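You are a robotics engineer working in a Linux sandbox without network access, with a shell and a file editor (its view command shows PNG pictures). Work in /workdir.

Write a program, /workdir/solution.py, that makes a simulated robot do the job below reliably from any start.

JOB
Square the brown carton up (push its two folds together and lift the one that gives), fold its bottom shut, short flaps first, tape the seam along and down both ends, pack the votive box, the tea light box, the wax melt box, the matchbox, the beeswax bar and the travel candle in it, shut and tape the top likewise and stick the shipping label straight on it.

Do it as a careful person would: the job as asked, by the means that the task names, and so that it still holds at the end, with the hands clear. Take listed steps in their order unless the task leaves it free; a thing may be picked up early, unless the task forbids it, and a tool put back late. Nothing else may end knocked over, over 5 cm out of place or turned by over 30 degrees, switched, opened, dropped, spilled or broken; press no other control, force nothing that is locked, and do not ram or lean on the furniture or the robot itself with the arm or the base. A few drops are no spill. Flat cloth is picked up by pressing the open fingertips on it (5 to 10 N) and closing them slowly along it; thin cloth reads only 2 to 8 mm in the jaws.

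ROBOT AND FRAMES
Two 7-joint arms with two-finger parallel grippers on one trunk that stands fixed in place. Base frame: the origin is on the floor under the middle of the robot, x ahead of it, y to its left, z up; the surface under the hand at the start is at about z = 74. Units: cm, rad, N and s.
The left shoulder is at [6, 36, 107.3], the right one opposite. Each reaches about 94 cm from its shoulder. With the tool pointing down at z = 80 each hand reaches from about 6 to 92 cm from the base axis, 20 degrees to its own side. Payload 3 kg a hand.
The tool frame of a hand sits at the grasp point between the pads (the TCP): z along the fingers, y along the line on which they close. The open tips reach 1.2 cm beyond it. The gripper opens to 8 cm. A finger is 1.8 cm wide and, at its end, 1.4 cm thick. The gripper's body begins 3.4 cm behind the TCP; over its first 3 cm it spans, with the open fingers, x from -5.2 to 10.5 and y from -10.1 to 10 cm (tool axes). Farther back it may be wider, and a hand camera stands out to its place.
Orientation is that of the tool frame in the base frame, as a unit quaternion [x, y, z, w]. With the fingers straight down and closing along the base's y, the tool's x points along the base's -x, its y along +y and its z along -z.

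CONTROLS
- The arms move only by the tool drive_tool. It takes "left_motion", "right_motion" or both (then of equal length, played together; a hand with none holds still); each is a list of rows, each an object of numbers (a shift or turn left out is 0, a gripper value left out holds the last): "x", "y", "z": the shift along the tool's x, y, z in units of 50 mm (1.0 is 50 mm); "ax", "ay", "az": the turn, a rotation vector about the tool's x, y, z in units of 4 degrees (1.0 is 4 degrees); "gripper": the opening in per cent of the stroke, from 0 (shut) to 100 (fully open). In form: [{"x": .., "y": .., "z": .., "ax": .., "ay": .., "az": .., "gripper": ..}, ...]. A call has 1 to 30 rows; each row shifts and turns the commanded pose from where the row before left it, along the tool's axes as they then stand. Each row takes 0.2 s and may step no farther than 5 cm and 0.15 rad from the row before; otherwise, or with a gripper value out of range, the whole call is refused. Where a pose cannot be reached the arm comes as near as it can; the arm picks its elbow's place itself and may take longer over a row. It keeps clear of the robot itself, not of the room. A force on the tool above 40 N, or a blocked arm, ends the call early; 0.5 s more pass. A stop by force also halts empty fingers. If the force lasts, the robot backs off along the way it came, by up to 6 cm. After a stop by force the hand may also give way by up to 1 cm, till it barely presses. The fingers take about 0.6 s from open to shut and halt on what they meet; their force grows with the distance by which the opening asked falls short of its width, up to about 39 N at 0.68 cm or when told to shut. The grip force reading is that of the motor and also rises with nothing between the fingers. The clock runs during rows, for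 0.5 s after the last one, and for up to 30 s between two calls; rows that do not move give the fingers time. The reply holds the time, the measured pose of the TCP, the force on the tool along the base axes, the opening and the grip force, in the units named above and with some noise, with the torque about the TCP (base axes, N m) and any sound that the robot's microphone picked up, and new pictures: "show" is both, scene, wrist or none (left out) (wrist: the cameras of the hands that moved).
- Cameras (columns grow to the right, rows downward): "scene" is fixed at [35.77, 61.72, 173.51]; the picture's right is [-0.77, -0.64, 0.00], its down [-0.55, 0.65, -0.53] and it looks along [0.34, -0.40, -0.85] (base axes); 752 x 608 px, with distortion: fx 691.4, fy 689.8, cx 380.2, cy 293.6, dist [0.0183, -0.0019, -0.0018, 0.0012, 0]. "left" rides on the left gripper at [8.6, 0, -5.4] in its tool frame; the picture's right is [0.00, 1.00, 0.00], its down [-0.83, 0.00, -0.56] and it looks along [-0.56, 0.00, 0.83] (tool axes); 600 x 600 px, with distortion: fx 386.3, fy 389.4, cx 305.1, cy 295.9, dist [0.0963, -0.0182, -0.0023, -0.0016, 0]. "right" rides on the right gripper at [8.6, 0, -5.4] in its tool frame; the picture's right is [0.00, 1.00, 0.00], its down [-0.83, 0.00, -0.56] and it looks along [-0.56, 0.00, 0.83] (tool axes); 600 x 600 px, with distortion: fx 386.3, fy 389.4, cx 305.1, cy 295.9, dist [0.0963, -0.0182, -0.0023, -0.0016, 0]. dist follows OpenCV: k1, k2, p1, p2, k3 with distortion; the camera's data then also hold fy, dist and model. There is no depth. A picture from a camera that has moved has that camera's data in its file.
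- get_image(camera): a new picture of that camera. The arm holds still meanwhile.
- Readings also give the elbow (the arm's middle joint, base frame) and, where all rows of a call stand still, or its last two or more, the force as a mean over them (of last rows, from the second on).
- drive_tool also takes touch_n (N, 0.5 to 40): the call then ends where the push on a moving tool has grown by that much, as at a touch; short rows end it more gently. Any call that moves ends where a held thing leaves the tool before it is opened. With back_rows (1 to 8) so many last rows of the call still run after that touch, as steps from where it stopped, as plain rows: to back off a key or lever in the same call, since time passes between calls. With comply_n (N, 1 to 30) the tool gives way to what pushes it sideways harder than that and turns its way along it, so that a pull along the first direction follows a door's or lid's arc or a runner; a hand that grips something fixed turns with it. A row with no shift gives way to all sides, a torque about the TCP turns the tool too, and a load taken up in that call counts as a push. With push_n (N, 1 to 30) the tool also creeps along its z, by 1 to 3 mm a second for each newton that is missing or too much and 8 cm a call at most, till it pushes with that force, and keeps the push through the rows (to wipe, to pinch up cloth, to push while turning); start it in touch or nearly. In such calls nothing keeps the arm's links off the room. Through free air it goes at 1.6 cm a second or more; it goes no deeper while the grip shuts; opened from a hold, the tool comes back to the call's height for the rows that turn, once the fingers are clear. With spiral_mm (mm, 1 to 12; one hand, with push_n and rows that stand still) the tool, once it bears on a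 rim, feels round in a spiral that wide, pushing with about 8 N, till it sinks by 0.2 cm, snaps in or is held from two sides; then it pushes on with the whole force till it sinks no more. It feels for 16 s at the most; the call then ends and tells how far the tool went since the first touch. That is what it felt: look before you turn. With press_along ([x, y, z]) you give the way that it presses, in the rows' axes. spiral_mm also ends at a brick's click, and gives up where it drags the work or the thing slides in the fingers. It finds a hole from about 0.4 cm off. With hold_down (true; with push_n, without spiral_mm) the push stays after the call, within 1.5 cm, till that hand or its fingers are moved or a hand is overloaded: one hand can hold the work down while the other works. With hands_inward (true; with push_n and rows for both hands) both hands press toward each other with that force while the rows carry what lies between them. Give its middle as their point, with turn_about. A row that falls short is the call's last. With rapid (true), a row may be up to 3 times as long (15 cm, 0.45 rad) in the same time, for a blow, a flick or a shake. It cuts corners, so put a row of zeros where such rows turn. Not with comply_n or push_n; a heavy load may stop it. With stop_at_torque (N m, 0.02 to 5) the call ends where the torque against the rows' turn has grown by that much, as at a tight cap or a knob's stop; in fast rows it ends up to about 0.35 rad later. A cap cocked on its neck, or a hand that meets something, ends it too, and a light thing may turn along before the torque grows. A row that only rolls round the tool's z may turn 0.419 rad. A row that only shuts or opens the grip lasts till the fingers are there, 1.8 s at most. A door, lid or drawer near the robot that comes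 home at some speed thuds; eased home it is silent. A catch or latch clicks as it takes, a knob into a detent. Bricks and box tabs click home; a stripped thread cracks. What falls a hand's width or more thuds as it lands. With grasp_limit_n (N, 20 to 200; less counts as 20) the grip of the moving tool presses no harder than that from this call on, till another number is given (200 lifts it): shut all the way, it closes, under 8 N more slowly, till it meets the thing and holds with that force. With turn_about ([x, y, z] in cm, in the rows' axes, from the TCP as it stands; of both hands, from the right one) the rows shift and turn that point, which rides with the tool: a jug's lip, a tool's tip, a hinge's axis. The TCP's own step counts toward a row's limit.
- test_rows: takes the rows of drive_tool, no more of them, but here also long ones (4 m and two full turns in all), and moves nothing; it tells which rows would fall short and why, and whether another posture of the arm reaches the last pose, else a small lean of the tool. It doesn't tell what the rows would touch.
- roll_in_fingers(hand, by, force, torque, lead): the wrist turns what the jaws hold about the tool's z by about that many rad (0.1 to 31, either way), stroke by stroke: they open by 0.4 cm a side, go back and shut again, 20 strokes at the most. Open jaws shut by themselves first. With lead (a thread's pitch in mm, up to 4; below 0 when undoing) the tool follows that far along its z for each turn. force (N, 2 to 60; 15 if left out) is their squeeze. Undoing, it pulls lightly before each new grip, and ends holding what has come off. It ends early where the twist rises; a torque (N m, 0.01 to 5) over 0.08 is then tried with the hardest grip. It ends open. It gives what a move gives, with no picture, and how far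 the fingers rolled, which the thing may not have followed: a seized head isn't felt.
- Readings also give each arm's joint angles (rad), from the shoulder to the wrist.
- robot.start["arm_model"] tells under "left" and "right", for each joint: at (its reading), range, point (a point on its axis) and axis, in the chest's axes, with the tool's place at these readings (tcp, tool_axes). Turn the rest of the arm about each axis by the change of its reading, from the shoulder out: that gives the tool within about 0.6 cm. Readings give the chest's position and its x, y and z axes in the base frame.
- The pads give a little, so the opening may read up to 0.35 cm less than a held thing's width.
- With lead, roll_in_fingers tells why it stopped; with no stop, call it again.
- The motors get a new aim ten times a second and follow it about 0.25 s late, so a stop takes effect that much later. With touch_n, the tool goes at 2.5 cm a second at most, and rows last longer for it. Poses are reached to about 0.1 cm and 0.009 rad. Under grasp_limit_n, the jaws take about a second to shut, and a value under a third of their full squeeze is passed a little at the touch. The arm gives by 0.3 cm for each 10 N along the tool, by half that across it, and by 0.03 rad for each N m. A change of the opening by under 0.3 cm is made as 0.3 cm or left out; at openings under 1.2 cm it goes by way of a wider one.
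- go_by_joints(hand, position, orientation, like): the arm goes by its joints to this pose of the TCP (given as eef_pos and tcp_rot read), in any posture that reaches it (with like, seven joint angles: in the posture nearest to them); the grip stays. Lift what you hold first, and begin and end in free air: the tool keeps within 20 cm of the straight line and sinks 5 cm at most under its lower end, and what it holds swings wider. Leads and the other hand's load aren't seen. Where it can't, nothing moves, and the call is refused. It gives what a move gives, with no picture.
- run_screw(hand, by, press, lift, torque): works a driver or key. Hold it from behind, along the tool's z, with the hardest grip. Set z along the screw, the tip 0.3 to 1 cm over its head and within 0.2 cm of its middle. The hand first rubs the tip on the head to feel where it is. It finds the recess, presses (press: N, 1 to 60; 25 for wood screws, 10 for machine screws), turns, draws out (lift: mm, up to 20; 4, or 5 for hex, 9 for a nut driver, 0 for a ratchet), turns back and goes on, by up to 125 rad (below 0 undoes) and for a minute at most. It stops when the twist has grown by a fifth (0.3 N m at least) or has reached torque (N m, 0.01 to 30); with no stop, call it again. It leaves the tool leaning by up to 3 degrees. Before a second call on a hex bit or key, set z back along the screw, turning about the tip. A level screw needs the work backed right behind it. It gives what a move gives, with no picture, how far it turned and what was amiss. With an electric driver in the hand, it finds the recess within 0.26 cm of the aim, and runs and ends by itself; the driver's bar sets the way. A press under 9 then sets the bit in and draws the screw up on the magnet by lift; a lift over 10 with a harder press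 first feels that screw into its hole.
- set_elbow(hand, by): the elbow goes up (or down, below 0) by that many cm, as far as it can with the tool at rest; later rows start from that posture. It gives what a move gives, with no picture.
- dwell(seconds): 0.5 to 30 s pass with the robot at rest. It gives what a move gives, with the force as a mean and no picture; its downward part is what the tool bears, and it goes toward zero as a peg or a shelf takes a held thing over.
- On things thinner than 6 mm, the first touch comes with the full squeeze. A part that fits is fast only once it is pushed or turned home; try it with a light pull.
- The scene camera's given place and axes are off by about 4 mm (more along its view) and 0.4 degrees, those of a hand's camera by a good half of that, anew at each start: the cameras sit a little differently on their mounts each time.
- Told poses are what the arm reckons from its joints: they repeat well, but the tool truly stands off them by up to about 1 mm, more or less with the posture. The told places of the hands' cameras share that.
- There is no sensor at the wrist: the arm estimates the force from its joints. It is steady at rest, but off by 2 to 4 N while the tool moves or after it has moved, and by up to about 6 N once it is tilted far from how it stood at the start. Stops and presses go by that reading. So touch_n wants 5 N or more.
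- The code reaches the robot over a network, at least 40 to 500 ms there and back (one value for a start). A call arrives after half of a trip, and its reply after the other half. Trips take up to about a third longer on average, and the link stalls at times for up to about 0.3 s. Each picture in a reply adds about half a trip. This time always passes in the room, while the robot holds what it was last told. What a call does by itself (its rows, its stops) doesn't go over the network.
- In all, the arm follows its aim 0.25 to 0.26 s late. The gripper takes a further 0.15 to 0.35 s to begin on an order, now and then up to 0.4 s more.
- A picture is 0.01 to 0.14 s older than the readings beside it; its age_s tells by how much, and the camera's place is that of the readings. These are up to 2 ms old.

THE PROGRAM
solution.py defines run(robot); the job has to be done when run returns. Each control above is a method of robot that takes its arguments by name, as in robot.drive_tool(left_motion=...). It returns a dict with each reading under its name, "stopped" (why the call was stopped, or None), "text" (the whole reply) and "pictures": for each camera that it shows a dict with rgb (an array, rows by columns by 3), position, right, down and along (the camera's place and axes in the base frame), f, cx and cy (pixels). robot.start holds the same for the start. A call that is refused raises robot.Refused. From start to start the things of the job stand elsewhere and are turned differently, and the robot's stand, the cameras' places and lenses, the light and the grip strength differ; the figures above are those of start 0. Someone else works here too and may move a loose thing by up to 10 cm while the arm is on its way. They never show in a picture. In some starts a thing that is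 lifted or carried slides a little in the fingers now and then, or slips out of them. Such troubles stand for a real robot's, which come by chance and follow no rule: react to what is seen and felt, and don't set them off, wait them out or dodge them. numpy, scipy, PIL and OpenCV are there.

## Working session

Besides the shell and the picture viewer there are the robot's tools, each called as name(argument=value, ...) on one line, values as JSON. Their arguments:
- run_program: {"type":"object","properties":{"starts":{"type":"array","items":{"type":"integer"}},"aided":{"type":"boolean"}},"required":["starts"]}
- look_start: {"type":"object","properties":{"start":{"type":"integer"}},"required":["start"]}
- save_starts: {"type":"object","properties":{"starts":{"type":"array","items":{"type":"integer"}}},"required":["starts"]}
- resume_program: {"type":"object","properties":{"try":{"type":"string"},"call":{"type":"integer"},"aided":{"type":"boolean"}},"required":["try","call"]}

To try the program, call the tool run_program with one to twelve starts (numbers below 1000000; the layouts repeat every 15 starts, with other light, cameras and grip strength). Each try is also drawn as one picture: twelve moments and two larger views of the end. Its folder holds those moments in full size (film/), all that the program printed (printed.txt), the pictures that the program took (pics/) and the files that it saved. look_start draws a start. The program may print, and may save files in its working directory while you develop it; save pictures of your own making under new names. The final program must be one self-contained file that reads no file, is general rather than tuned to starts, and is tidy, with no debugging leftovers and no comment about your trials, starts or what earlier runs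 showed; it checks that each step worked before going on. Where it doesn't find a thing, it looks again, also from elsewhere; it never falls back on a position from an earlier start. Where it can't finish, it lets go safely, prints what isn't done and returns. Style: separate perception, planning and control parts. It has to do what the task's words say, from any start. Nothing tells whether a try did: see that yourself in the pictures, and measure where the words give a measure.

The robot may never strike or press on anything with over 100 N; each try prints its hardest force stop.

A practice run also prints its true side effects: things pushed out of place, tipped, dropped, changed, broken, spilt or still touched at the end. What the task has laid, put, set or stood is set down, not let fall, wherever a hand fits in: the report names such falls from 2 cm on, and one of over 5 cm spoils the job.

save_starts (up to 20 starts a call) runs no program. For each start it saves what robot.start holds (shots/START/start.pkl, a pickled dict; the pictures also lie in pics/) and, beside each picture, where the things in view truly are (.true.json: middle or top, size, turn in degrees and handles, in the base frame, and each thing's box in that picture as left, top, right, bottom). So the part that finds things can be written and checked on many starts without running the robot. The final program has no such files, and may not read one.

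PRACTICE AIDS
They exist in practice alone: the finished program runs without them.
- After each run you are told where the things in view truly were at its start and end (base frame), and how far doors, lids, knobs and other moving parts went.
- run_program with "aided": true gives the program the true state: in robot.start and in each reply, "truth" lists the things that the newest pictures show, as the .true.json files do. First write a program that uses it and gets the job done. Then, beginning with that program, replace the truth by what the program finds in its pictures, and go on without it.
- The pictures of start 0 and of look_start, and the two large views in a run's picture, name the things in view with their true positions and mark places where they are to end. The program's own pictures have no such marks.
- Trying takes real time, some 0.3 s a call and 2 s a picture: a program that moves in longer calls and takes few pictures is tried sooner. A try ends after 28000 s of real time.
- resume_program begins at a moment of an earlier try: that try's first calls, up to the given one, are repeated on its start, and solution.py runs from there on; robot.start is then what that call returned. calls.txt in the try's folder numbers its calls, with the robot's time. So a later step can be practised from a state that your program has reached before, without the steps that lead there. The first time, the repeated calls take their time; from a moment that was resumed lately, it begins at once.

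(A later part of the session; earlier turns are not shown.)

```bash
cd /workdir/dev; cat e_job.py
```

```text
from d_control import *  #D
from b_see import *  #D


# ======================================================================================================================
# The job: look, plan, act, and check each step
# ======================================================================================================================

GOODS_LOOKS = [((56, 44, 120), (72, 44)), ((58, 22, 116), (78, 22)), ((58, 62, 116), (76, 60)),
               ((70, 46, 114), (78, 36)), ((44, 36, 114), (62, 36)), ((58, 12, 118), (72, -4))]
CARTON_LOOKS = [((54, 14, 122), (72, 7)), ((52, 28, 120), (70, 18)), ((58, 6, 118), (74, -4))]
TOOL_LOOKS = [((56, -26, 120), (74, -26)), ((60, -42, 114), (78, -38)), ((58, -12, 116), (76, -18)), ((48, -34, 114), (68, -30)),
              ((78, -18, 108), (80, 10))]
# Where the cameras go, ahead of a known carton and to its side, when it stands free and when the left hand is on it.
FREE_LOOKS, HELD_LOOKS = ((-20, 22), (-24, 19), (-8, 28)), ((-4, 30), (4, 28), (-10, 32))


class Job:
    """What is known of the table, and the steps that change it."""

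    def __init__(self, robot):
        self.arms = Arms(robot)
        self.white, self.goods, self.packed, self.carton_views, self.doubts = {}, {}, [], [], []
        self.carton = self.gun = self.gun_place = self.gun_seat = self.gun_slid = self.feeder = self.station = self.table_end = None
        self.held = self.load = self.put_back = None
        self.carton_disturbed = False

    # Looking ----------------------------------------------------------------------------------------------------------

    def view(self, hand):
        reply = self.arms.picture(hand)
        view = View(reply, hand, self.white.get(hand))
        self.white[hand] = view.white
        keep(reply, hand, view)  #D
        return view

    def look(self, hand, eye, target):
        self.arms.rise(106, [hand])
        self.arms.jump(hand, eye_pose(eye, (*target, TABLE)[:3]))
        return self.view(hand)

    def park(self, hand):
        self.arms.rise(106, [hand])
        self.arms.jump(hand, PARK[hand])

    def gun_parts(self):
        return [self.gun.carry(part) for part in GUN_PARTS] if self.gun else []

    def loose_parts(self):
        return self.gun_parts() + [pose.carry(good_shape(name)) for name, pose in self.goods.items()]

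    def held_parts(self):
        return [self.arms.pose(LEFT).carry(self.load)] if self.held else []

    def lookalikes(self):
        """What has a colour like that of card, or hides it."""
        return self.gun_parts()[1:2] + self.held_parts() + [pose.carry(good_shape(name)) for name, pose in self.goods.items() if name in (CANDLE, BEESWAX)]

    def note_goods(self, view):
        """Update the places of the goods that this view shows, and give their names. One in another's place is mistaken for it."""
        names = [name for name in SLOTS if name not in self.packed and name != self.held]
        found = find_goods(view, names, self.gun_parts() + self.carton_cover() + self.held_parts(), self.goods)
        unseen = [pose for name, pose in self.goods.items() if name not in found]
        found = {name: pose for name, pose in found.items() if all(np.linalg.norm(pose.p - other.p) > 2.8 for other in unseen)}
        self.goods.update(found)
        return set(found)

    def carton_cover(self):
        return self.carton.parts() if isinstance(self.carton, StandingCarton) else []

    def find_goods(self, names):
        missing = set(names)
        for eye, target in GOODS_LOOKS:
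            missing -= self.note_goods(self.look(LEFT, eye, target))
            if not missing:
                return
        for name in missing:
            self.goods.pop(name, None)
        raise Failed(f"the {' and the '.join(sorted(missing))} cannot be found")

    def find_gun(self):
        for eye, target in TOOL_LOOKS:
            gun, quality = fit_gun(self.look(RIGHT, eye, target), self.gun, self.carton_cover())
            cmp_flat("red tape gun", gun, quality)  #D
            if quality > 0.55:
                self.gun = gun
                return
        raise Failed("the tape gun cannot be found")

    def find_label(self):
        for eye, target in TOOL_LOOKS:
            label, quality = fit_label(self.look(RIGHT, eye, target))
            cmp_flat("shipping label", label, quality)  #D
            if quality > 0.8:
                return label
        raise Failed("the label cannot be found")

    def find_carton(self, guess, offsets=FREE_LOOKS, hands=HANDS):
        """Fit the carton to views from both sides, and from other places if it does not fit."""
        standing = isinstance(guess, StandingCarton)
        middle = guess.rim.p if standing else guess.middle
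        for x, y in offsets:
            eyes = {hand: (max(middle[0] + x, 40), np.clip(middle[1], 0, 16) + SIDE[hand] * y, max(middle[2] + 23, 112)) for hand in hands}
            views = [self.look(hand, eye, middle - 3 * Z) for hand, eye in eyes.items()]
            carton, quality = (fit_standing_carton(views, guess, self.lookalikes()) if standing
                               else fit_lying_carton(views, guess, self.lookalikes()))
            cmp_carton(carton, quality, views)  #D
            if quality > 0.5 and carton.values[0] > TABLE_EDGE:
                self.carton, self.carton_disturbed, self.carton_views = carton, False, views
                return carton
        raise Failed("the carton is not where or as it should be")

    def confirm_carton(self, hands=HANDS):
        """From just above the carton: has anybody moved it since it was looked at?"""
        share = agreement([self.view(hand) for hand in hands], self.carton.parts(), self.lookalikes())
        if share < 0.8: say(f"confirm {share:.2f}")  #D
        if share < 0.2:
            raise Failed("the carton has moved")

    # Trying again -----------------------------------------------------------------------------------------------------

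    def let_go(self, hands=HANDS):
        """Put back what is held, and take the hands clear."""
        arms, put_back, self.put_back = self.arms, self.put_back, None
        for hand in hands:
            arms.forget_aim(hand)
        try:
            if put_back:
                put_back()
        except Failed as why:
            print(f"Could not put it back: {why}")
            failed(self)  #D
        self.held = None
        for hand in hands:
            if arms.aim[hand].p[2] < 105:
                arms.set_jaw(hand, min(arms.jaw(hand) + 1.5, 8))
                arms.follow({hand: [arms.aim[hand].backed(4)]}, step=1)
        with contextlib.suppress(Stopped):
            arms.rise(108, hands)

    def persist(self, step, *arguments, tries=3, hands=HANDS):
        """Do a step that begins by looking and ends by checking, anew where it fails."""
        for _ in range(tries - 1):
            try:
                return step(*arguments)
            except Failed as why:
                print(f"Trying again: {why}")
                failed(self)  #D
                self.let_go(hands)
        return step(*arguments)

    # The goods --------------------------------------------------------------------------------------------------------

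    def free_level(self):
        """The height above which nothing on the left half of the table is in the way."""
        return max(np.vstack(self.carton.parts())[:, 2].max(), TABLE + SIZE[VOTIVE][2]) + 2.5

    def check_goods(self, *needed):
        """From close by: are the goods where they were seen?"""
        before = dict(self.goods)
        seen = self.note_goods(self.view(LEFT))
        for name in needed: cmp_flat(name, self.goods[name] if name in seen else None, 0)  #D
        if set(needed) - seen or any(np.linalg.norm(self.goods[n].p - before[n].p) > 2.2 for n in seen & set(before)):
            raise Failed("the goods are not where they were seen")

    def pick(self, name, grip):
        """Hover over the good, look at it once more, and take it."""
        arms, good = self.arms, self.goods[name]
        hover = within_reach(LEFT, (good * grip).backed(8).opened(8), 0.5)
        high = within_reach(LEFT, hover.at_height(max(hover.p[2], self.free_level() + 4, 90)), 2)
        arms.rise(high.p[2], [LEFT])
        arms.swing({LEFT: [high, hover]})
        self.check_goods(name)
        turn = 0 if name == CANDLE else wrap(self.goods[name].yaw - good.yaw, 90 if name == VOTIVE else 180)
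        self.goods[name] = Pose.level(*self.goods[name].p, good.yaw + turn)
        grasp = self.goods[name] * grip
        self.held, self.load, self.put_back = name, grip.local(good_shape(name)), lambda: self.drop_off(grasp.opened(None))
        grasp_good(arms, name, grasp)

    def carry(self, goal):
        self.arms.travel({LEFT: carrying_way(self.arms.aim[LEFT], goal, self.load, self.free_level())}, step=3, turn=6)

    def drop_off(self, grasp):
        """Take the good that is in the fingers back to where it stood."""
        if holds(self.arms, self.held):
            if np.linalg.norm((self.arms.aim[LEFT].p - grasp.p)[:2]) > 4:
                self.carry(grasp)
            set_down(self.arms, self.held, grasp)

    def move_good(self, name, grip, place):
        self.pick(name, grip)
        goal = (place * grip).opened(None)
        self.carry(goal)
        self.check_goods()
        set_down(self.arms, name, goal)
        self.held, self.put_back, self.goods[name] = None, None, place
        self.arms.move(LEFT, within_reach(LEFT, self.arms.aim[LEFT].backed(6), 0), step=1.5)

    def packing_obstacles(self):
        return cloud(self.carton_cover() or StandingCarton(True, *self.station.p[:2], 0, 90, 0, -58, 0, -58).parts())

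    def plan_fetch(self, awkward):
        """The move of one good that brings those named nearer to being ready for packing."""
        present, reserved = cloud(self.carton.parts() + self.gun_parts()), self.packing_obstacles()
        if not self.carton_cover():
            brace = [brace_pose(self.carton).carry(box(*corners)) for corners in hand_boxes(0)[:3]]
            reserved = np.vstack([reserved, cloud(self.carton.shifted(4 * self.carton.across).parts() + brace)])
        return plan_fetch(awkward, self.goods, present, reserved, self.table_end)

    def lay_out_goods(self):
        """While the carton is still flat, fetch the goods that the hand could not get at once it stands."""
        for _ in range(8):
            hidden = hidden_goods(self.goods, self.packing_obstacles())
            fetch = hidden and self.plan_fetch(hidden)
            if not fetch:
                return
            try:
                self.move_good(*fetch)
            except Failed as why:
                print(f"Trying again: {why}")
                failed(self)  #D
                self.let_go()
            self.find_goods(SLOTS)

    def make_room(self, carton, lane):
        """Fetch the goods away that stand where the left hand is to brace the carton."""
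        for name in list(self.goods):
            fetch = brace_room(carton, lane, goods_cloud({name: self.goods[name]})) < 0.1 and self.plan_fetch([name])
            if fetch:
                say(f"room {name}")  #D
                self.move_good(*fetch)
                self.park(LEFT)

    def ready_grip(self, name):
        """The grip that takes the good for packing, once it or its neighbours have been moved to allow one."""
        for _ in range(5):
            self.find_goods([name])
            merit, grip = packing_grip(name, self.goods[name], np.vstack([self.packing_obstacles(), goods_cloud(self.goods, name)]))
            if merit > 0:
                return grip
            fetch = self.plan_fetch([name])
            if not fetch:
                break
            self.move_good(*fetch)
        raise Failed(f"there is no way to take the {name}")

    def pack_good(self, name):
        arms = self.arms
        if self.carton_disturbed:
            self.find_carton(self.carton)
            self.park(RIGHT)
        self.pick(name, self.ready_grip(name))
        goal = (slot_pose(self.carton, name) * grip_on(name, *SLOTS[name][2:])).opened(None)
        try:
            self.carry(goal)
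            self.confirm_carton([LEFT])
            set_down(arms, name, goal, feel=name != TEA)
        except Failed as why:
            failed(self)  #D
            arms.forget_aim(LEFT)
            self.carton_disturbed, lost = True, "left the tool" in str(why) or not holds(arms, name)
            if not lost or np.linalg.norm((arms.aim[LEFT].p - goal.p)[:2]) > 20:
                raise
            print(f"The {name} has slipped out over the carton: {why}")
            arms.set_jaw(LEFT, 6)
        self.held, self.put_back = None, None
        arms.shift(LEFT, 3.7 * Z, step=1)
        if name == TEA and arms.aim[LEFT].p[2] < self.carton.rim.p[2]:
            self.carton_disturbed = True
            push_aside(arms, self.carton.floor)
        arms.rise(101, [LEFT])
        self.check_packed(name)

    def check_packed(self, name):
        """From above the carton: is the good in its place, or at least no longer on the table?"""
        del self.goods[name]
        if not shows_good(self.view(LEFT), name, slot_pose(self.carton, name)):
            say(f"UNSEEN {name}")  #D
            if any(name in self.note_goods(self.look(LEFT, *look)) for look in GOODS_LOOKS):
                raise Failed(f"the {name} has not got into the carton")
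            self.doubts.append(f"the {name} does not show at its place in the carton")
        see_packed(self, name)  #D
        self.packed.append(name)

    def pack(self):
        self.persist(self.flare)
        self.park(RIGHT)
        for name in SLOTS:
            self.persist(self.pack_good, name, tries=6)

    # The carton -------------------------------------------------------------------------------------------------------

    def survey(self):
        self.find_gun()
        self.gun_place, self.feeder = self.gun, self.find_label().carry(FEEDER)
        self.park(RIGHT)
        self.table_end = find_table_end(self.look(LEFT, *GOODS_LOOKS[0]))
        self.find_goods(SLOTS)
        self.table_end = max(self.table_end, *(good.p[1] + 3 for good in self.goods.values()))
        say(f"end {self.table_end:.1f}")  #D
        for eye, target in CARTON_LOOKS:
            view = self.look(LEFT, eye, target)
            guess = find_flat_carton(view)
            carton, quality = fit_lying_carton([view], guess, self.lookalikes(), flat=True) if guess else (None, 0.0)
            cmp_carton(carton, quality, [view]) if guess else None  #D
            if quality > 0.6:
                self.carton, self.station = carton, plan_station(self.gun, cloud(self.gun_parts()))
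                return
        raise Failed("the carton cannot be found")

    def open_up(self):
        carton = self.find_carton(self.carton)
        for _ in range(2):
            if carton.skew < 6 and plan_lane(carton, cloud(self.loose_parts()))[1] < 0.7:
                by = plan_drag(carton, cloud(self.loose_parts()))
                say(f"drag {by[:2]}")  #D
                drag_flat_carton(self.arms, carton, by)
                carton = self.find_carton(carton.shifted(by))
        if carton.skew < 25:
            lane = plan_lane(carton, cloud(self.loose_parts()))[2]
            by = plan_opening_shift(carton, lane, cloud(self.loose_parts()))
            self.make_room(carton.shifted(by, 35), lane)
            self.arms.swing({hand: [pose.shifted(22 * Z), pose.shifted(12 * Z)] for hand, pose in fold_fingers(carton, lane).items()})
            self.confirm_carton()
            open_folds(self.arms, carton, fold_fingers(carton, lane), by)
            if self.find_carton(carton.shifted(by, 38)).skew < 25:
                raise Failed("the carton did not open")

    def square(self):
        if self.carton.skew < 25:
            self.persist(self.open_up)
        elif self.find_carton(self.carton).skew < 25:
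            raise Failed("the carton has fallen flat")
        if self.carton.skew < 70:
            lane = plan_creasing_lane(self.carton, cloud(self.loose_parts()))
            self.make_room(self.carton, lane)
            set_creases(self.arms, self.carton, lane, self.confirm_carton)
            if self.find_carton(self.carton.shifted(0, 83)).skew < 70:
                raise Failed("the carton does not stay square")

    def stand(self):
        if isinstance(self.carton, LyingCarton):
            carton, self.station = self.find_carton(self.carton), plan_station(self.gun, cloud(self.loose_parts()))
            self.park(LEFT)
            stand_up(self.arms, carton, self.station, self.confirm_carton)
            self.carton = StandingCarton(False, *self.station.p[:2], 0, carton.skew, 0, 0, 0, 0)
        self.find_carton(self.carton)

    def shut(self):
        """Shut the upper end, which the left hand then holds down."""
        carton = self.find_carton(self.carton)
        long = carton.flaps[[LEFT_FLAP, RIGHT_FLAP]]
        if min(long) > 72:
            return hold_seam(self.arms, carton.top)
        if max(long) < 20:
            fold_short_flaps(self.arms, carton, self.confirm_carton)
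            carton = self.find_carton(carton.with_flaps(78, long.mean()))
            if min(carton.flaps[[FAR_FLAP, NEAR_FLAP]]) < 45:
                raise Failed("a short flap did not stay down")
        shut_long_flaps(self.arms, carton, self.confirm_carton)
        carton = self.find_carton(carton.with_flaps(90, 90), HELD_LOOKS, [RIGHT])
        if min(carton.flaps[[LEFT_FLAP, RIGHT_FLAP]]) < 70:
            raise Failed("a long flap is not shut")

    def refit_gun(self, view):
        gun, quality = fit_gun(view, self.gun, self.carton_cover())
        cmp_flat("red tape gun", gun, quality)  #D
        if quality < 0.5 or gun.apart(self.gun) > 2.5:
            raise Failed("the tape gun is not where it was seen")
        self.gun = gun

    def tidy_gun(self, leeway=4):
        """See to it that the gun lies at its place, or within `leeway` of it and ready to be taken."""
        left_hand = [self.arms.pose(LEFT).carry(box(*corners)) for corners in hand_boxes(8)]
        obstacles = np.vstack([cloud([*self.carton.parts(), self.feeder, BACK_OF_TABLE, *left_hand]), goods_cloud(self.goods)])
        for _ in range(6):
            self.find_gun()
            off, (x, y, _) = self.gun.apart(self.gun_place), self.gun.p
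            if off < 3 or off < leeway and judge_grip(gun_grasp(self.gun).opened(6), obstacles, RIGHT) > 0:
                return
            self.refit_gun(self.look(RIGHT, (min(x, 77), min(y - 22, -18), 108), self.gun.p))
            way = sliding_way(plan_slide(self.gun, self.gun_place, obstacles), obstacles)
            say(f"stray {self.gun.p[0]:.0f},{self.gun.p[1]:.0f},{self.gun.yaw:.0f} n{len(way)}")  #D
            if len(way) < 2:
                raise Failed("the tape gun lies out of reach")
            slide_gun(self.arms, way)
            self.gun = way[-1] * way[0].inverse() * self.gun
        raise Failed("the tape gun does not get back to its place")

    def pick_gun(self):
        self.tidy_gun(9)
        grasp = gun_grasp(self.gun).opened(8)
        self.arms.swing({RIGHT: [grasp.shifted(28 * Z), grasp.shifted(13 * Z)]})
        self.refit_gun(self.view(RIGHT))
        take_gun(self.arms, gun_grasp(self.gun).opened(6))
        self.gun_seat = fit_gun_seat(self.view(RIGHT), self.arms.pose(RIGHT))[0]
        self.gun_slid, self.put_back = np.zeros(4), self.put_gun_back

    def gun_slide(self):
        """How far the gun has slid and turned in the fingers since it was taken. Turned far, its handle covers the lens."""
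        if self.arms.jaw(RIGHT) < 1.5:
            raise Failed("the gun has slipped out of the fingers")
        seat, quality = fit_gun_seat(self.view(RIGHT), self.arms.pose(RIGHT), self.gun_seat)
        self.gun_slid = seat - self.gun_seat if quality > 0.7 else np.r_[self.gun_slid[:3], -25]
        if abs(self.gun_slid[0]) > 0.5 or abs(self.gun_slid[3]) > 2: say(f"slide{self.gun_slid[0]:.1f},{self.gun_slid[3]:.0f}q{quality:.1f}")  #D
        return self.gun_slid

    def put_gun_back(self):
        return_gun(self.arms, self.gun_place, gun_grip(self.gun_slide()), self.carton.top)
        lay_gun_down(self.arms, gun_grasp(self.gun_place, gun_grip(self.gun_slide() * [1, 1, 1, 0])))
        self.gun, self.put_back = self.gun_place, None

    def start_tape(self):
        """Bring the gun to the far wall, held about as it was taken, and tape up that wall."""
        if self.carton_disturbed:
            self.find_carton(self.carton, HELD_LOOKS, [RIGHT])
        self.pick_gun()
        renew_hold(self.arms)
        self.carton_disturbed, taping = True, Taping(self.arms, self.carton.top)
        taping.approach()
        taping.allow_for(self.gun_slide())
        taping.up_far_wall()
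        return taping

    def shut_and_tape(self):
        """Gives whether the strip is in one piece and runs down both ends."""
        self.shut()
        whole = self.persist(self.start_tape, tries=5, hands=[RIGHT]).finish()
        try:
            self.put_gun_back()
        except Failed as why:
            print(f"Trying again: {why}")
            failed(self)  #D
            self.let_go([RIGHT])
        self.arms.shift(LEFT, 4 * Z, step=1)
        carton = self.find_carton(self.carton)
        if min(carton.flaps[[LEFT_FLAP, RIGHT_FLAP]]) < 72 or not seam_taped(self.carton_views, carton.top):
            raise Failed("the tape does not hold the flaps")
        self.arms.swing({LEFT: [beyond_far_wall(carton.top)]})
        views = [*self.carton_views, self.view(LEFT)]
        self.park(LEFT)
        say(f"whole{whole:d} tails{[int(tail_taped(views, carton.top, end)) for end in (1, -1)]}")  #D
        return whole and all(tail_taped(views, carton.top, end) for end in (1, -1))

    def seal(self):
        for _ in range(3):
            if self.persist(self.shut_and_tape, tries=4):
                return
            print("The strip has torn on the way, or does not show on both end walls.")
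        self.doubts.append(f"the tape on the {'top' if self.carton.upright else 'bottom'} may be torn or too short")

    def turn_upright(self):
        if not self.carton.upright:
            self.station = plan_station(self.gun, cloud(self.loose_parts()))
            turn_over(self.arms, self.find_carton(self.carton), self.station, self.confirm_carton)
            self.carton = StandingCarton(True, *self.station.p[:2], 0, 90, 0, 0, 0, 0)
        carton = self.find_carton(self.carton)
        if seam_taped(self.carton_views, carton.top):
            self.carton = StandingCarton(False, *carton.values[:4], 90, 90, 90, 90)
            raise Failed("the carton still stands bottom up")

    def flare(self):
        carton = self.find_carton(self.carton)
        flare_long_flaps(self.arms, carton, self.confirm_carton)
        if max(self.find_carton(carton.with_flaps(0, -58)).flaps[[LEFT_FLAP, RIGHT_FLAP]]) > -40:
            raise Failed("the long flaps do not stay out of the way")

    def pick_label(self, place):
        arms, label = self.arms, self.find_label()
        pinch = label_pinch(label)
        hover = pinch.shifted(17 * Z - 8 * label.R[:, 0])
        for posture in LABEL_POSTURES:
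            arms.jump(RIGHT, hover, posture)
            if arms.reaches(RIGHT, [pinch.shifted(-5 * label.R[:, 0]), pinch, hover, laying_pose(place, 58), laying_pose(place, 14)]):
                break
        seen, quality = fit_label(self.view(RIGHT))
        cmp_flat("shipping label", seen, quality)  #D
        if quality < 0.6 or seen.apart(label) > 2.5:
            raise Failed("the label is not where it was seen")
        take_label(arms, between(label, seen, 0.5))

    def put_label_on(self):
        arms, top = self.arms, self.find_carton(self.carton).top
        place = top * LABEL_PLACE
        arms.swing({LEFT: [Pose(top.at(0, 14, 16), tool_axes(-Z, top.R[:, 1]), 8)]})
        hold_left_flap(arms, top)
        self.pick_label(place)
        renew_hold(arms)
        self.view(RIGHT)  #D
        for lowest, shift in ((14, 0), (12, 0.6), (11.5, -0.3)):
            stick_label(arms, place.shifted(shift * top.R[:, 1]), lowest)
            stuck, quality = fit_label(self.view(RIGHT), place.p[2])
            if quality > 0.5 and stuck.apart(place) < 6:
                break
            print("Trying again: the label has stayed on the finger")
        else:
            raise Failed("the label does not come off the finger")
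        smooth_label(arms, between(place, stuck, 0.5))
        arms.shift(LEFT, 4 * Z, step=1)
        self.park(LEFT)

    def check_label(self):
        place = self.find_carton(self.carton).top * LABEL_PLACE
        for eye in (place.at(-14, -8, 28), place.at(-6, -16, 28), place.at(-18, 2, 30)):
            stuck, quality = fit_label(self.look(RIGHT, eye, place.p), place.p[2])
            cmp_flat("shipping label", stuck, quality); say(f"label off {place.local(stuck.p).round(1)} {stuck.yaw - place.yaw:.1f}" if stuck else "")  #D
            if quality > 0.6 and stuck.apart(place) < 3:
                return
        raise Failed("the label does not lie straight on the carton")


def run(robot):
    job = Job(robot)
    steps = [("find the things", job.survey, 2),
             ("lay the goods out", job.lay_out_goods, 2),
             ("square the carton up", job.square, 3),
             ("stand it bottom up", job.stand, 3),
             ("shut and tape the bottom", job.seal, 1),
             ("put the tape gun aside", job.tidy_gun, 3),
             ("turn the carton over", job.turn_upright, 3),
             ("pack the goods", job.pack, 1),
             ("shut and tape the top", job.seal, 1),
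             ("stick the label on", job.put_label_on, 3),
             ("get the label straight", job.check_label, 1),
             ("put the tape gun back", job.tidy_gun, 3)]
    steps = restore(job, steps)  #D
    for done, (what, step, tries) in enumerate(steps):
        if stage(job, what): return  #D
        try:
            job.persist(step, tries=tries)
        except Failed as why:
            failed(job)  #D
            print(f"Stopped: {why}. Not done: {'; '.join(what for what, _, _ in steps[done:])}.")
            job.let_go()
            return
    job.park(RIGHT)
    print(f"The carton is shut and labelled, but {'; '.join(job.doubts)}." if job.doubts else "The carton is packed, taped and labelled.")
```

```bash
cd /workdir/dev; cat a_core.py
```

```text
"""Set up, pack, tape and label a folding carton with two arms.

The file has five parts: geometry, perception, planning, control, and the job that ties them together.
Lengths are in cm, angles in degrees, forces in N.
"""
import contextlib
import itertools
import math

import cv2
import numpy as np
from scipy.ndimage import grey_erosion, map_coordinates
from scipy.optimize import least_squares
from scipy.spatial import cKDTree
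from scipy.spatial.transform import Rotation

# ======================================================================================================================
# Geometry
# ======================================================================================================================

X, Y, Z = np.eye(3)
LEFT, RIGHT = HANDS = "left", "right"
SIDE = {LEFT: 1, RIGHT: -1}
SHOULDER = {LEFT: np.array([6.0, 36.0, 107.3]), RIGHT: np.array([6.0, -36.0, 107.3])}
TABLE, TABLE_EDGE = 74.0, 53.0
TIP = 1.2


class Failed(Exception):
    """A step of the job could not be done."""


class Stopped(Failed):
    """A move ended early."""


def unit(v):
    v = np.asarray(v, float)
    return v / np.linalg.norm(v)


def rot(axis, degrees):
    return Rotation.from_rotvec(unit(axis) * math.radians(degrees)).as_matrix()


def sin(degrees):
    return math.sin(math.radians(degrees))


def cos(degrees):
    return math.cos(math.radians(degrees))


def heading(degrees):
    return np.array([cos(degrees), sin(degrees), 0.0])


def bearing(v):
    return math.degrees(math.atan2(v[1], v[0]))


def wrap(degrees, period=360.0):
    return (degrees + period / 2) % period - period / 2


def ramp(value, start, end):
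    return float(np.clip((value - start) / (end - start), 0, 1))


def sweep(start, end, step):
    """Values after `start` up to `end`, no more than `step` apart."""
    return np.linspace(start, end, max(math.ceil(abs(end - start) / step), 1) + 1)[1:]


def tool_axes(fingers, camera):
    """Tool frame with the fingers along one vector and the camera toward another."""
    z = unit(fingers)
    x = unit(camera - z * (z @ camera))
    return np.column_stack([x, np.cross(z, x), z])


def turn_between(a, b):
    return math.degrees(Rotation.from_matrix(a.T @ b).magnitude())


DOWN = tool_axes(-Z, -X)


class Pose:
    """A place p and an orientation R, optionally with a jaw opening."""

    def __init__(self, p, R, jaw=None):
        self.p, self.R, self.jaw = np.asarray(p, float), R, jaw

    @staticmethod
    def level(x, y, z, yaw):
        return Pose([x, y, z], rot(Z, yaw))

    @staticmethod
    def placing(local, point, R, jaw=None):
        """The pose that has orientation R and puts its own point `local` at `point`."""
        return Pose(np.asarray(point, float) - R @ np.asarray(local, float), R, jaw)

    @property
    def yaw(self):
        return bearing(self.R[:, 0])

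    def at(self, *local):
        return self.p + self.R @ np.array(local, float)

    def carry(self, points):
        return self.p + points @ self.R.T

    def local(self, points):
        return (np.asarray(points, float) - self.p) @ self.R

    def shifted(self, by):
        return Pose(self.p + by, self.R, self.jaw)

    def backed(self, distance):
        return self.shifted(-distance * self.R[:, 2])

    def at_height(self, z):
        return Pose([*self.p[:2], z], self.R, self.jaw)

    def turned(self, axis, degrees, about):
        Q = rot(axis, degrees)
        return Pose(about + Q @ (self.p - about), Q @ self.R, self.jaw)

    def opened(self, jaw):
        return Pose(self.p, self.R, jaw)

    def apart(self, other, lever=10.0):
        """How far a point `lever` from the origin may lie from its place under the other pose."""
        return np.linalg.norm(self.p - other.p) + lever * math.radians(turn_between(self.R, other.R))

    def __mul__(self, other):
        return Pose(self.p + self.R @ other.p, self.R @ other.R, other.jaw)

    def inverse(self):
        return Pose(-self.p @ self.R, self.R.T)


def between(a, b, share):
    spin = Rotation.from_matrix(a.R.T @ b.R).as_rotvec()
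    return Pose(a.p + (b.p - a.p) * share, a.R @ Rotation.from_rotvec(spin * share).as_matrix(), b.jaw)


def box(low, high):
    return np.array([[x, y, z] for x in (low[0], high[0]) for y in (low[1], high[1]) for z in (low[2], high[2])], float)


def drum(x, y, radius, low, high):
    return np.array([[x + radius * cos(a), y + radius * sin(a), z] for a in range(0, 360, 15) for z in (low, high)])


def cloud(parts):
    """Points about a centimetre apart all over the parts, which are boxes or drums."""
    points = [np.zeros((0, 3))]
    for part in parts:
        if len(part) == 8:
            edges = part[[4, 2, 1]] - part[0]
            shares = [np.linspace(0, 1, round(np.linalg.norm(edge)) + 1) for edge in edges]
            points.append(part[0] + np.stack(np.meshgrid(*shares), -1).reshape(-1, 3) @ edges)
        else:
            low, high = part[::2], part[1::2]
            points += [low + share * (high - low) for share in np.linspace(0, 1, 5)]
            points += [high + share * (high.mean(axis=0) - high) for share in (0.25, 0.5, 0.75)]
    return np.vstack(points)


def hand_boxes(jaw):
    """Lower and upper corners of the gripper's parts in the tool frame: body, motor, camera and fingers."""
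    half = jaw / 2
    fingers = np.array([[-0.9, half, -2.4, 0.9, half + 1.4, TIP], [-1.05, half, -3.4, 1.05, half + 2.6, -1.6]])
    return np.vstack([[[-2.9, -10.2, -11, 2.9, 10.2, -3.4], [-5.2, -1.5, -8.2, -2.5, 1.5, -4.5], [7.6, -1.4, -8.4, 11.1, 1.4, -5.1]],
                      fingers, fingers[:, [0, 4, 2, 3, 1, 5]] * [1, -1, 1, 1, -1, 1]]).reshape(-1, 2, 3)


# The carton: inner lengths of its walls, width of its flaps, thickness of its card.
LONG, SHORT, DEPTH, FLAP, CARD = 22.0, 16.0, 10.2, 8.0, 0.35
FAR_FLAP, LEFT_FLAP, NEAR_FLAP, RIGHT_FLAP = range(4)


def tube_parts(skew, upper, lower):
    """Walls and flaps of the carton around its middle, x along the long walls and z along the tube.

    `skew` is the angle between its walls; `upper` and `lower` are the angles of the flaps, 0 open and 90 shut.
    """
    long, short = LONG / 2 * X, SHORT / 2 * heading(skew)
    corners, parts = box((-1, 0, 0), (1, 1, CARD)), []
    for k, (middle, half) in enumerate(((long, short), (short, -long), (-long, -short), (-short, long))):
        inward, crease = np.cross(Z, unit(half)), DEPTH / 2 - (0.4 if k in (FAR_FLAP, NEAR_FLAP) else 0)
        parts.append(middle - crease * Z + corners @ [half, 2 * crease * Z, -inward])
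        for up, angle in ((Z, upper[k]), (-Z, lower[k])):
            along, normal = cos(angle) * up + sin(angle) * inward, sin(angle) * up - cos(angle) * inward
            parts.append(middle + crease * up + corners @ [half - 0.15 * unit(half), FLAP * along, normal])
    return parts


class LyingCarton:
    """The tube on its front wall: `hinge` is the middle of that wall's right crease, `axis` runs from bottom to top."""

    def __init__(self, x, y, yaw, skew):
        self.values, self.skew = [x, y, yaw, skew], skew
        self.hinge, self.axis, self.across = np.array([x, y, TABLE + CARD]), heading(yaw), heading(yaw + 90)

    def fold(self, skew):
        return self.hinge + SHORT * (sin(skew) * Z - cos(skew) * self.across)

    def shifted(self, by, skew=None):
        return LyingCarton(*(self.hinge + by)[:2], self.values[2], self.skew if skew is None else skew)

    @property
    def middle(self):
        return (self.hinge + self.fold(self.skew) + LONG * self.across) / 2

    def parts(self):
        frame = Pose(self.middle, np.column_stack([-self.across, Z, -self.axis]))
        return [frame.carry(part) for part in tube_parts(self.skew, [0] * 4, [0] * 4)]


class StandingCarton:
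    """The tube on end, either on its open top flaps or on its shut bottom; x runs along the seam, away from the robot."""

    def __init__(self, upright, x, y, yaw, skew, *flaps):
        self.upright, self.values, self.skew, self.flaps = upright, [x, y, yaw, skew, *flaps], skew, np.array(flaps)
        self.rim = Pose.level(x, y, TABLE + DEPTH + (0 if upright else FLAP), yaw)
        self.top, self.floor = self.rim.shifted(CARD * Z), self.rim.at_height(TABLE + 0.4)

    def with_flaps(self, short, long):
        return StandingCarton(self.upright, *self.values[:4], short, long, short, long)

    def parts(self):
        frame = self.rim.shifted(-DEPTH / 2 * Z)
        return [frame.carry(part) for part in tube_parts(self.skew, self.flaps, [90 * self.upright] * 4)]


TEA, VOTIVE, CANDLE = "tea light box", "votive box", "travel candle"
WAX, MATCHES, BEESWAX = "wax melt box", "matchbox", "beeswax bar"
SIZE = {TEA: (8.2, 4.2, 3.4), VOTIVE: (4.8, 4.8, 4.2), CANDLE: (5.5, 5.5, 3.7),
        WAX: (8.5, 5.0, 2.8), MATCHES: (5.8, 3.8, 1.8), BEESWAX: (6.6, 3.0, 2.2)}


def good_shape(name):
    """A good in its own frame: origin under its middle, x along it."""
    length, width, height = SIZE[name]
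    if name == CANDLE:
        return drum(0, 0, width / 2, 0, height)
    return box((-length / 2, -width / 2, 0), (length / 2, width / 2, height))


# The tape gun lies on its side; its x runs from the handle to the roller.
GUN_LEVEL, ROLLER, ROLLER_RADIUS = TABLE + 2.9, np.array([14.2, -5.1, 0.0]), 1.15
GUN_HUB = np.array([3.8, 0.9, 2.4])
GUN_HANDLE, GUN_ROLL = box((-15.3, -2.8, -1.6), (-2.3, -0.6, 1.6)), drum(*GUN_HUB[:2], 5.3, -2.4, 2.4)
GUN_PARTS = [GUN_HANDLE, GUN_ROLL, box((8, -6.3, -2.9), (15.4, -1.5, 2.9))]
GUN_GRASP = Pose(np.array([-4.2, -1.7, 1.3]) - ROLLER, DOWN)


def gun_grip(seat):
    """The hand in the frame of the roller, off its proper grasp by a shift and a turn about the line between the pads."""
    return Pose(GUN_GRASP.p + seat[:3], rot(Y, seat[3]) @ GUN_GRASP.R)


# The label lies on its feeder; its x runs from the free end to the feeder.
LABEL_LEVEL, LABEL_LENGTH, LABEL_WIDTH = TABLE + 7.5, 11.4, 7.6
LABEL = box((-LABEL_LENGTH / 2, -LABEL_WIDTH / 2, -0.02), (LABEL_LENGTH / 2, LABEL_WIDTH / 2, 0))
FEEDER = box((-3.3, -6, -7.5), (8.5, 6, -0.7))

# The far side of the table is kept clear, as the leaflet stands there.
BACK_OF_TABLE = box((94, -50, TABLE), (95, 50, TABLE + 2))
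```

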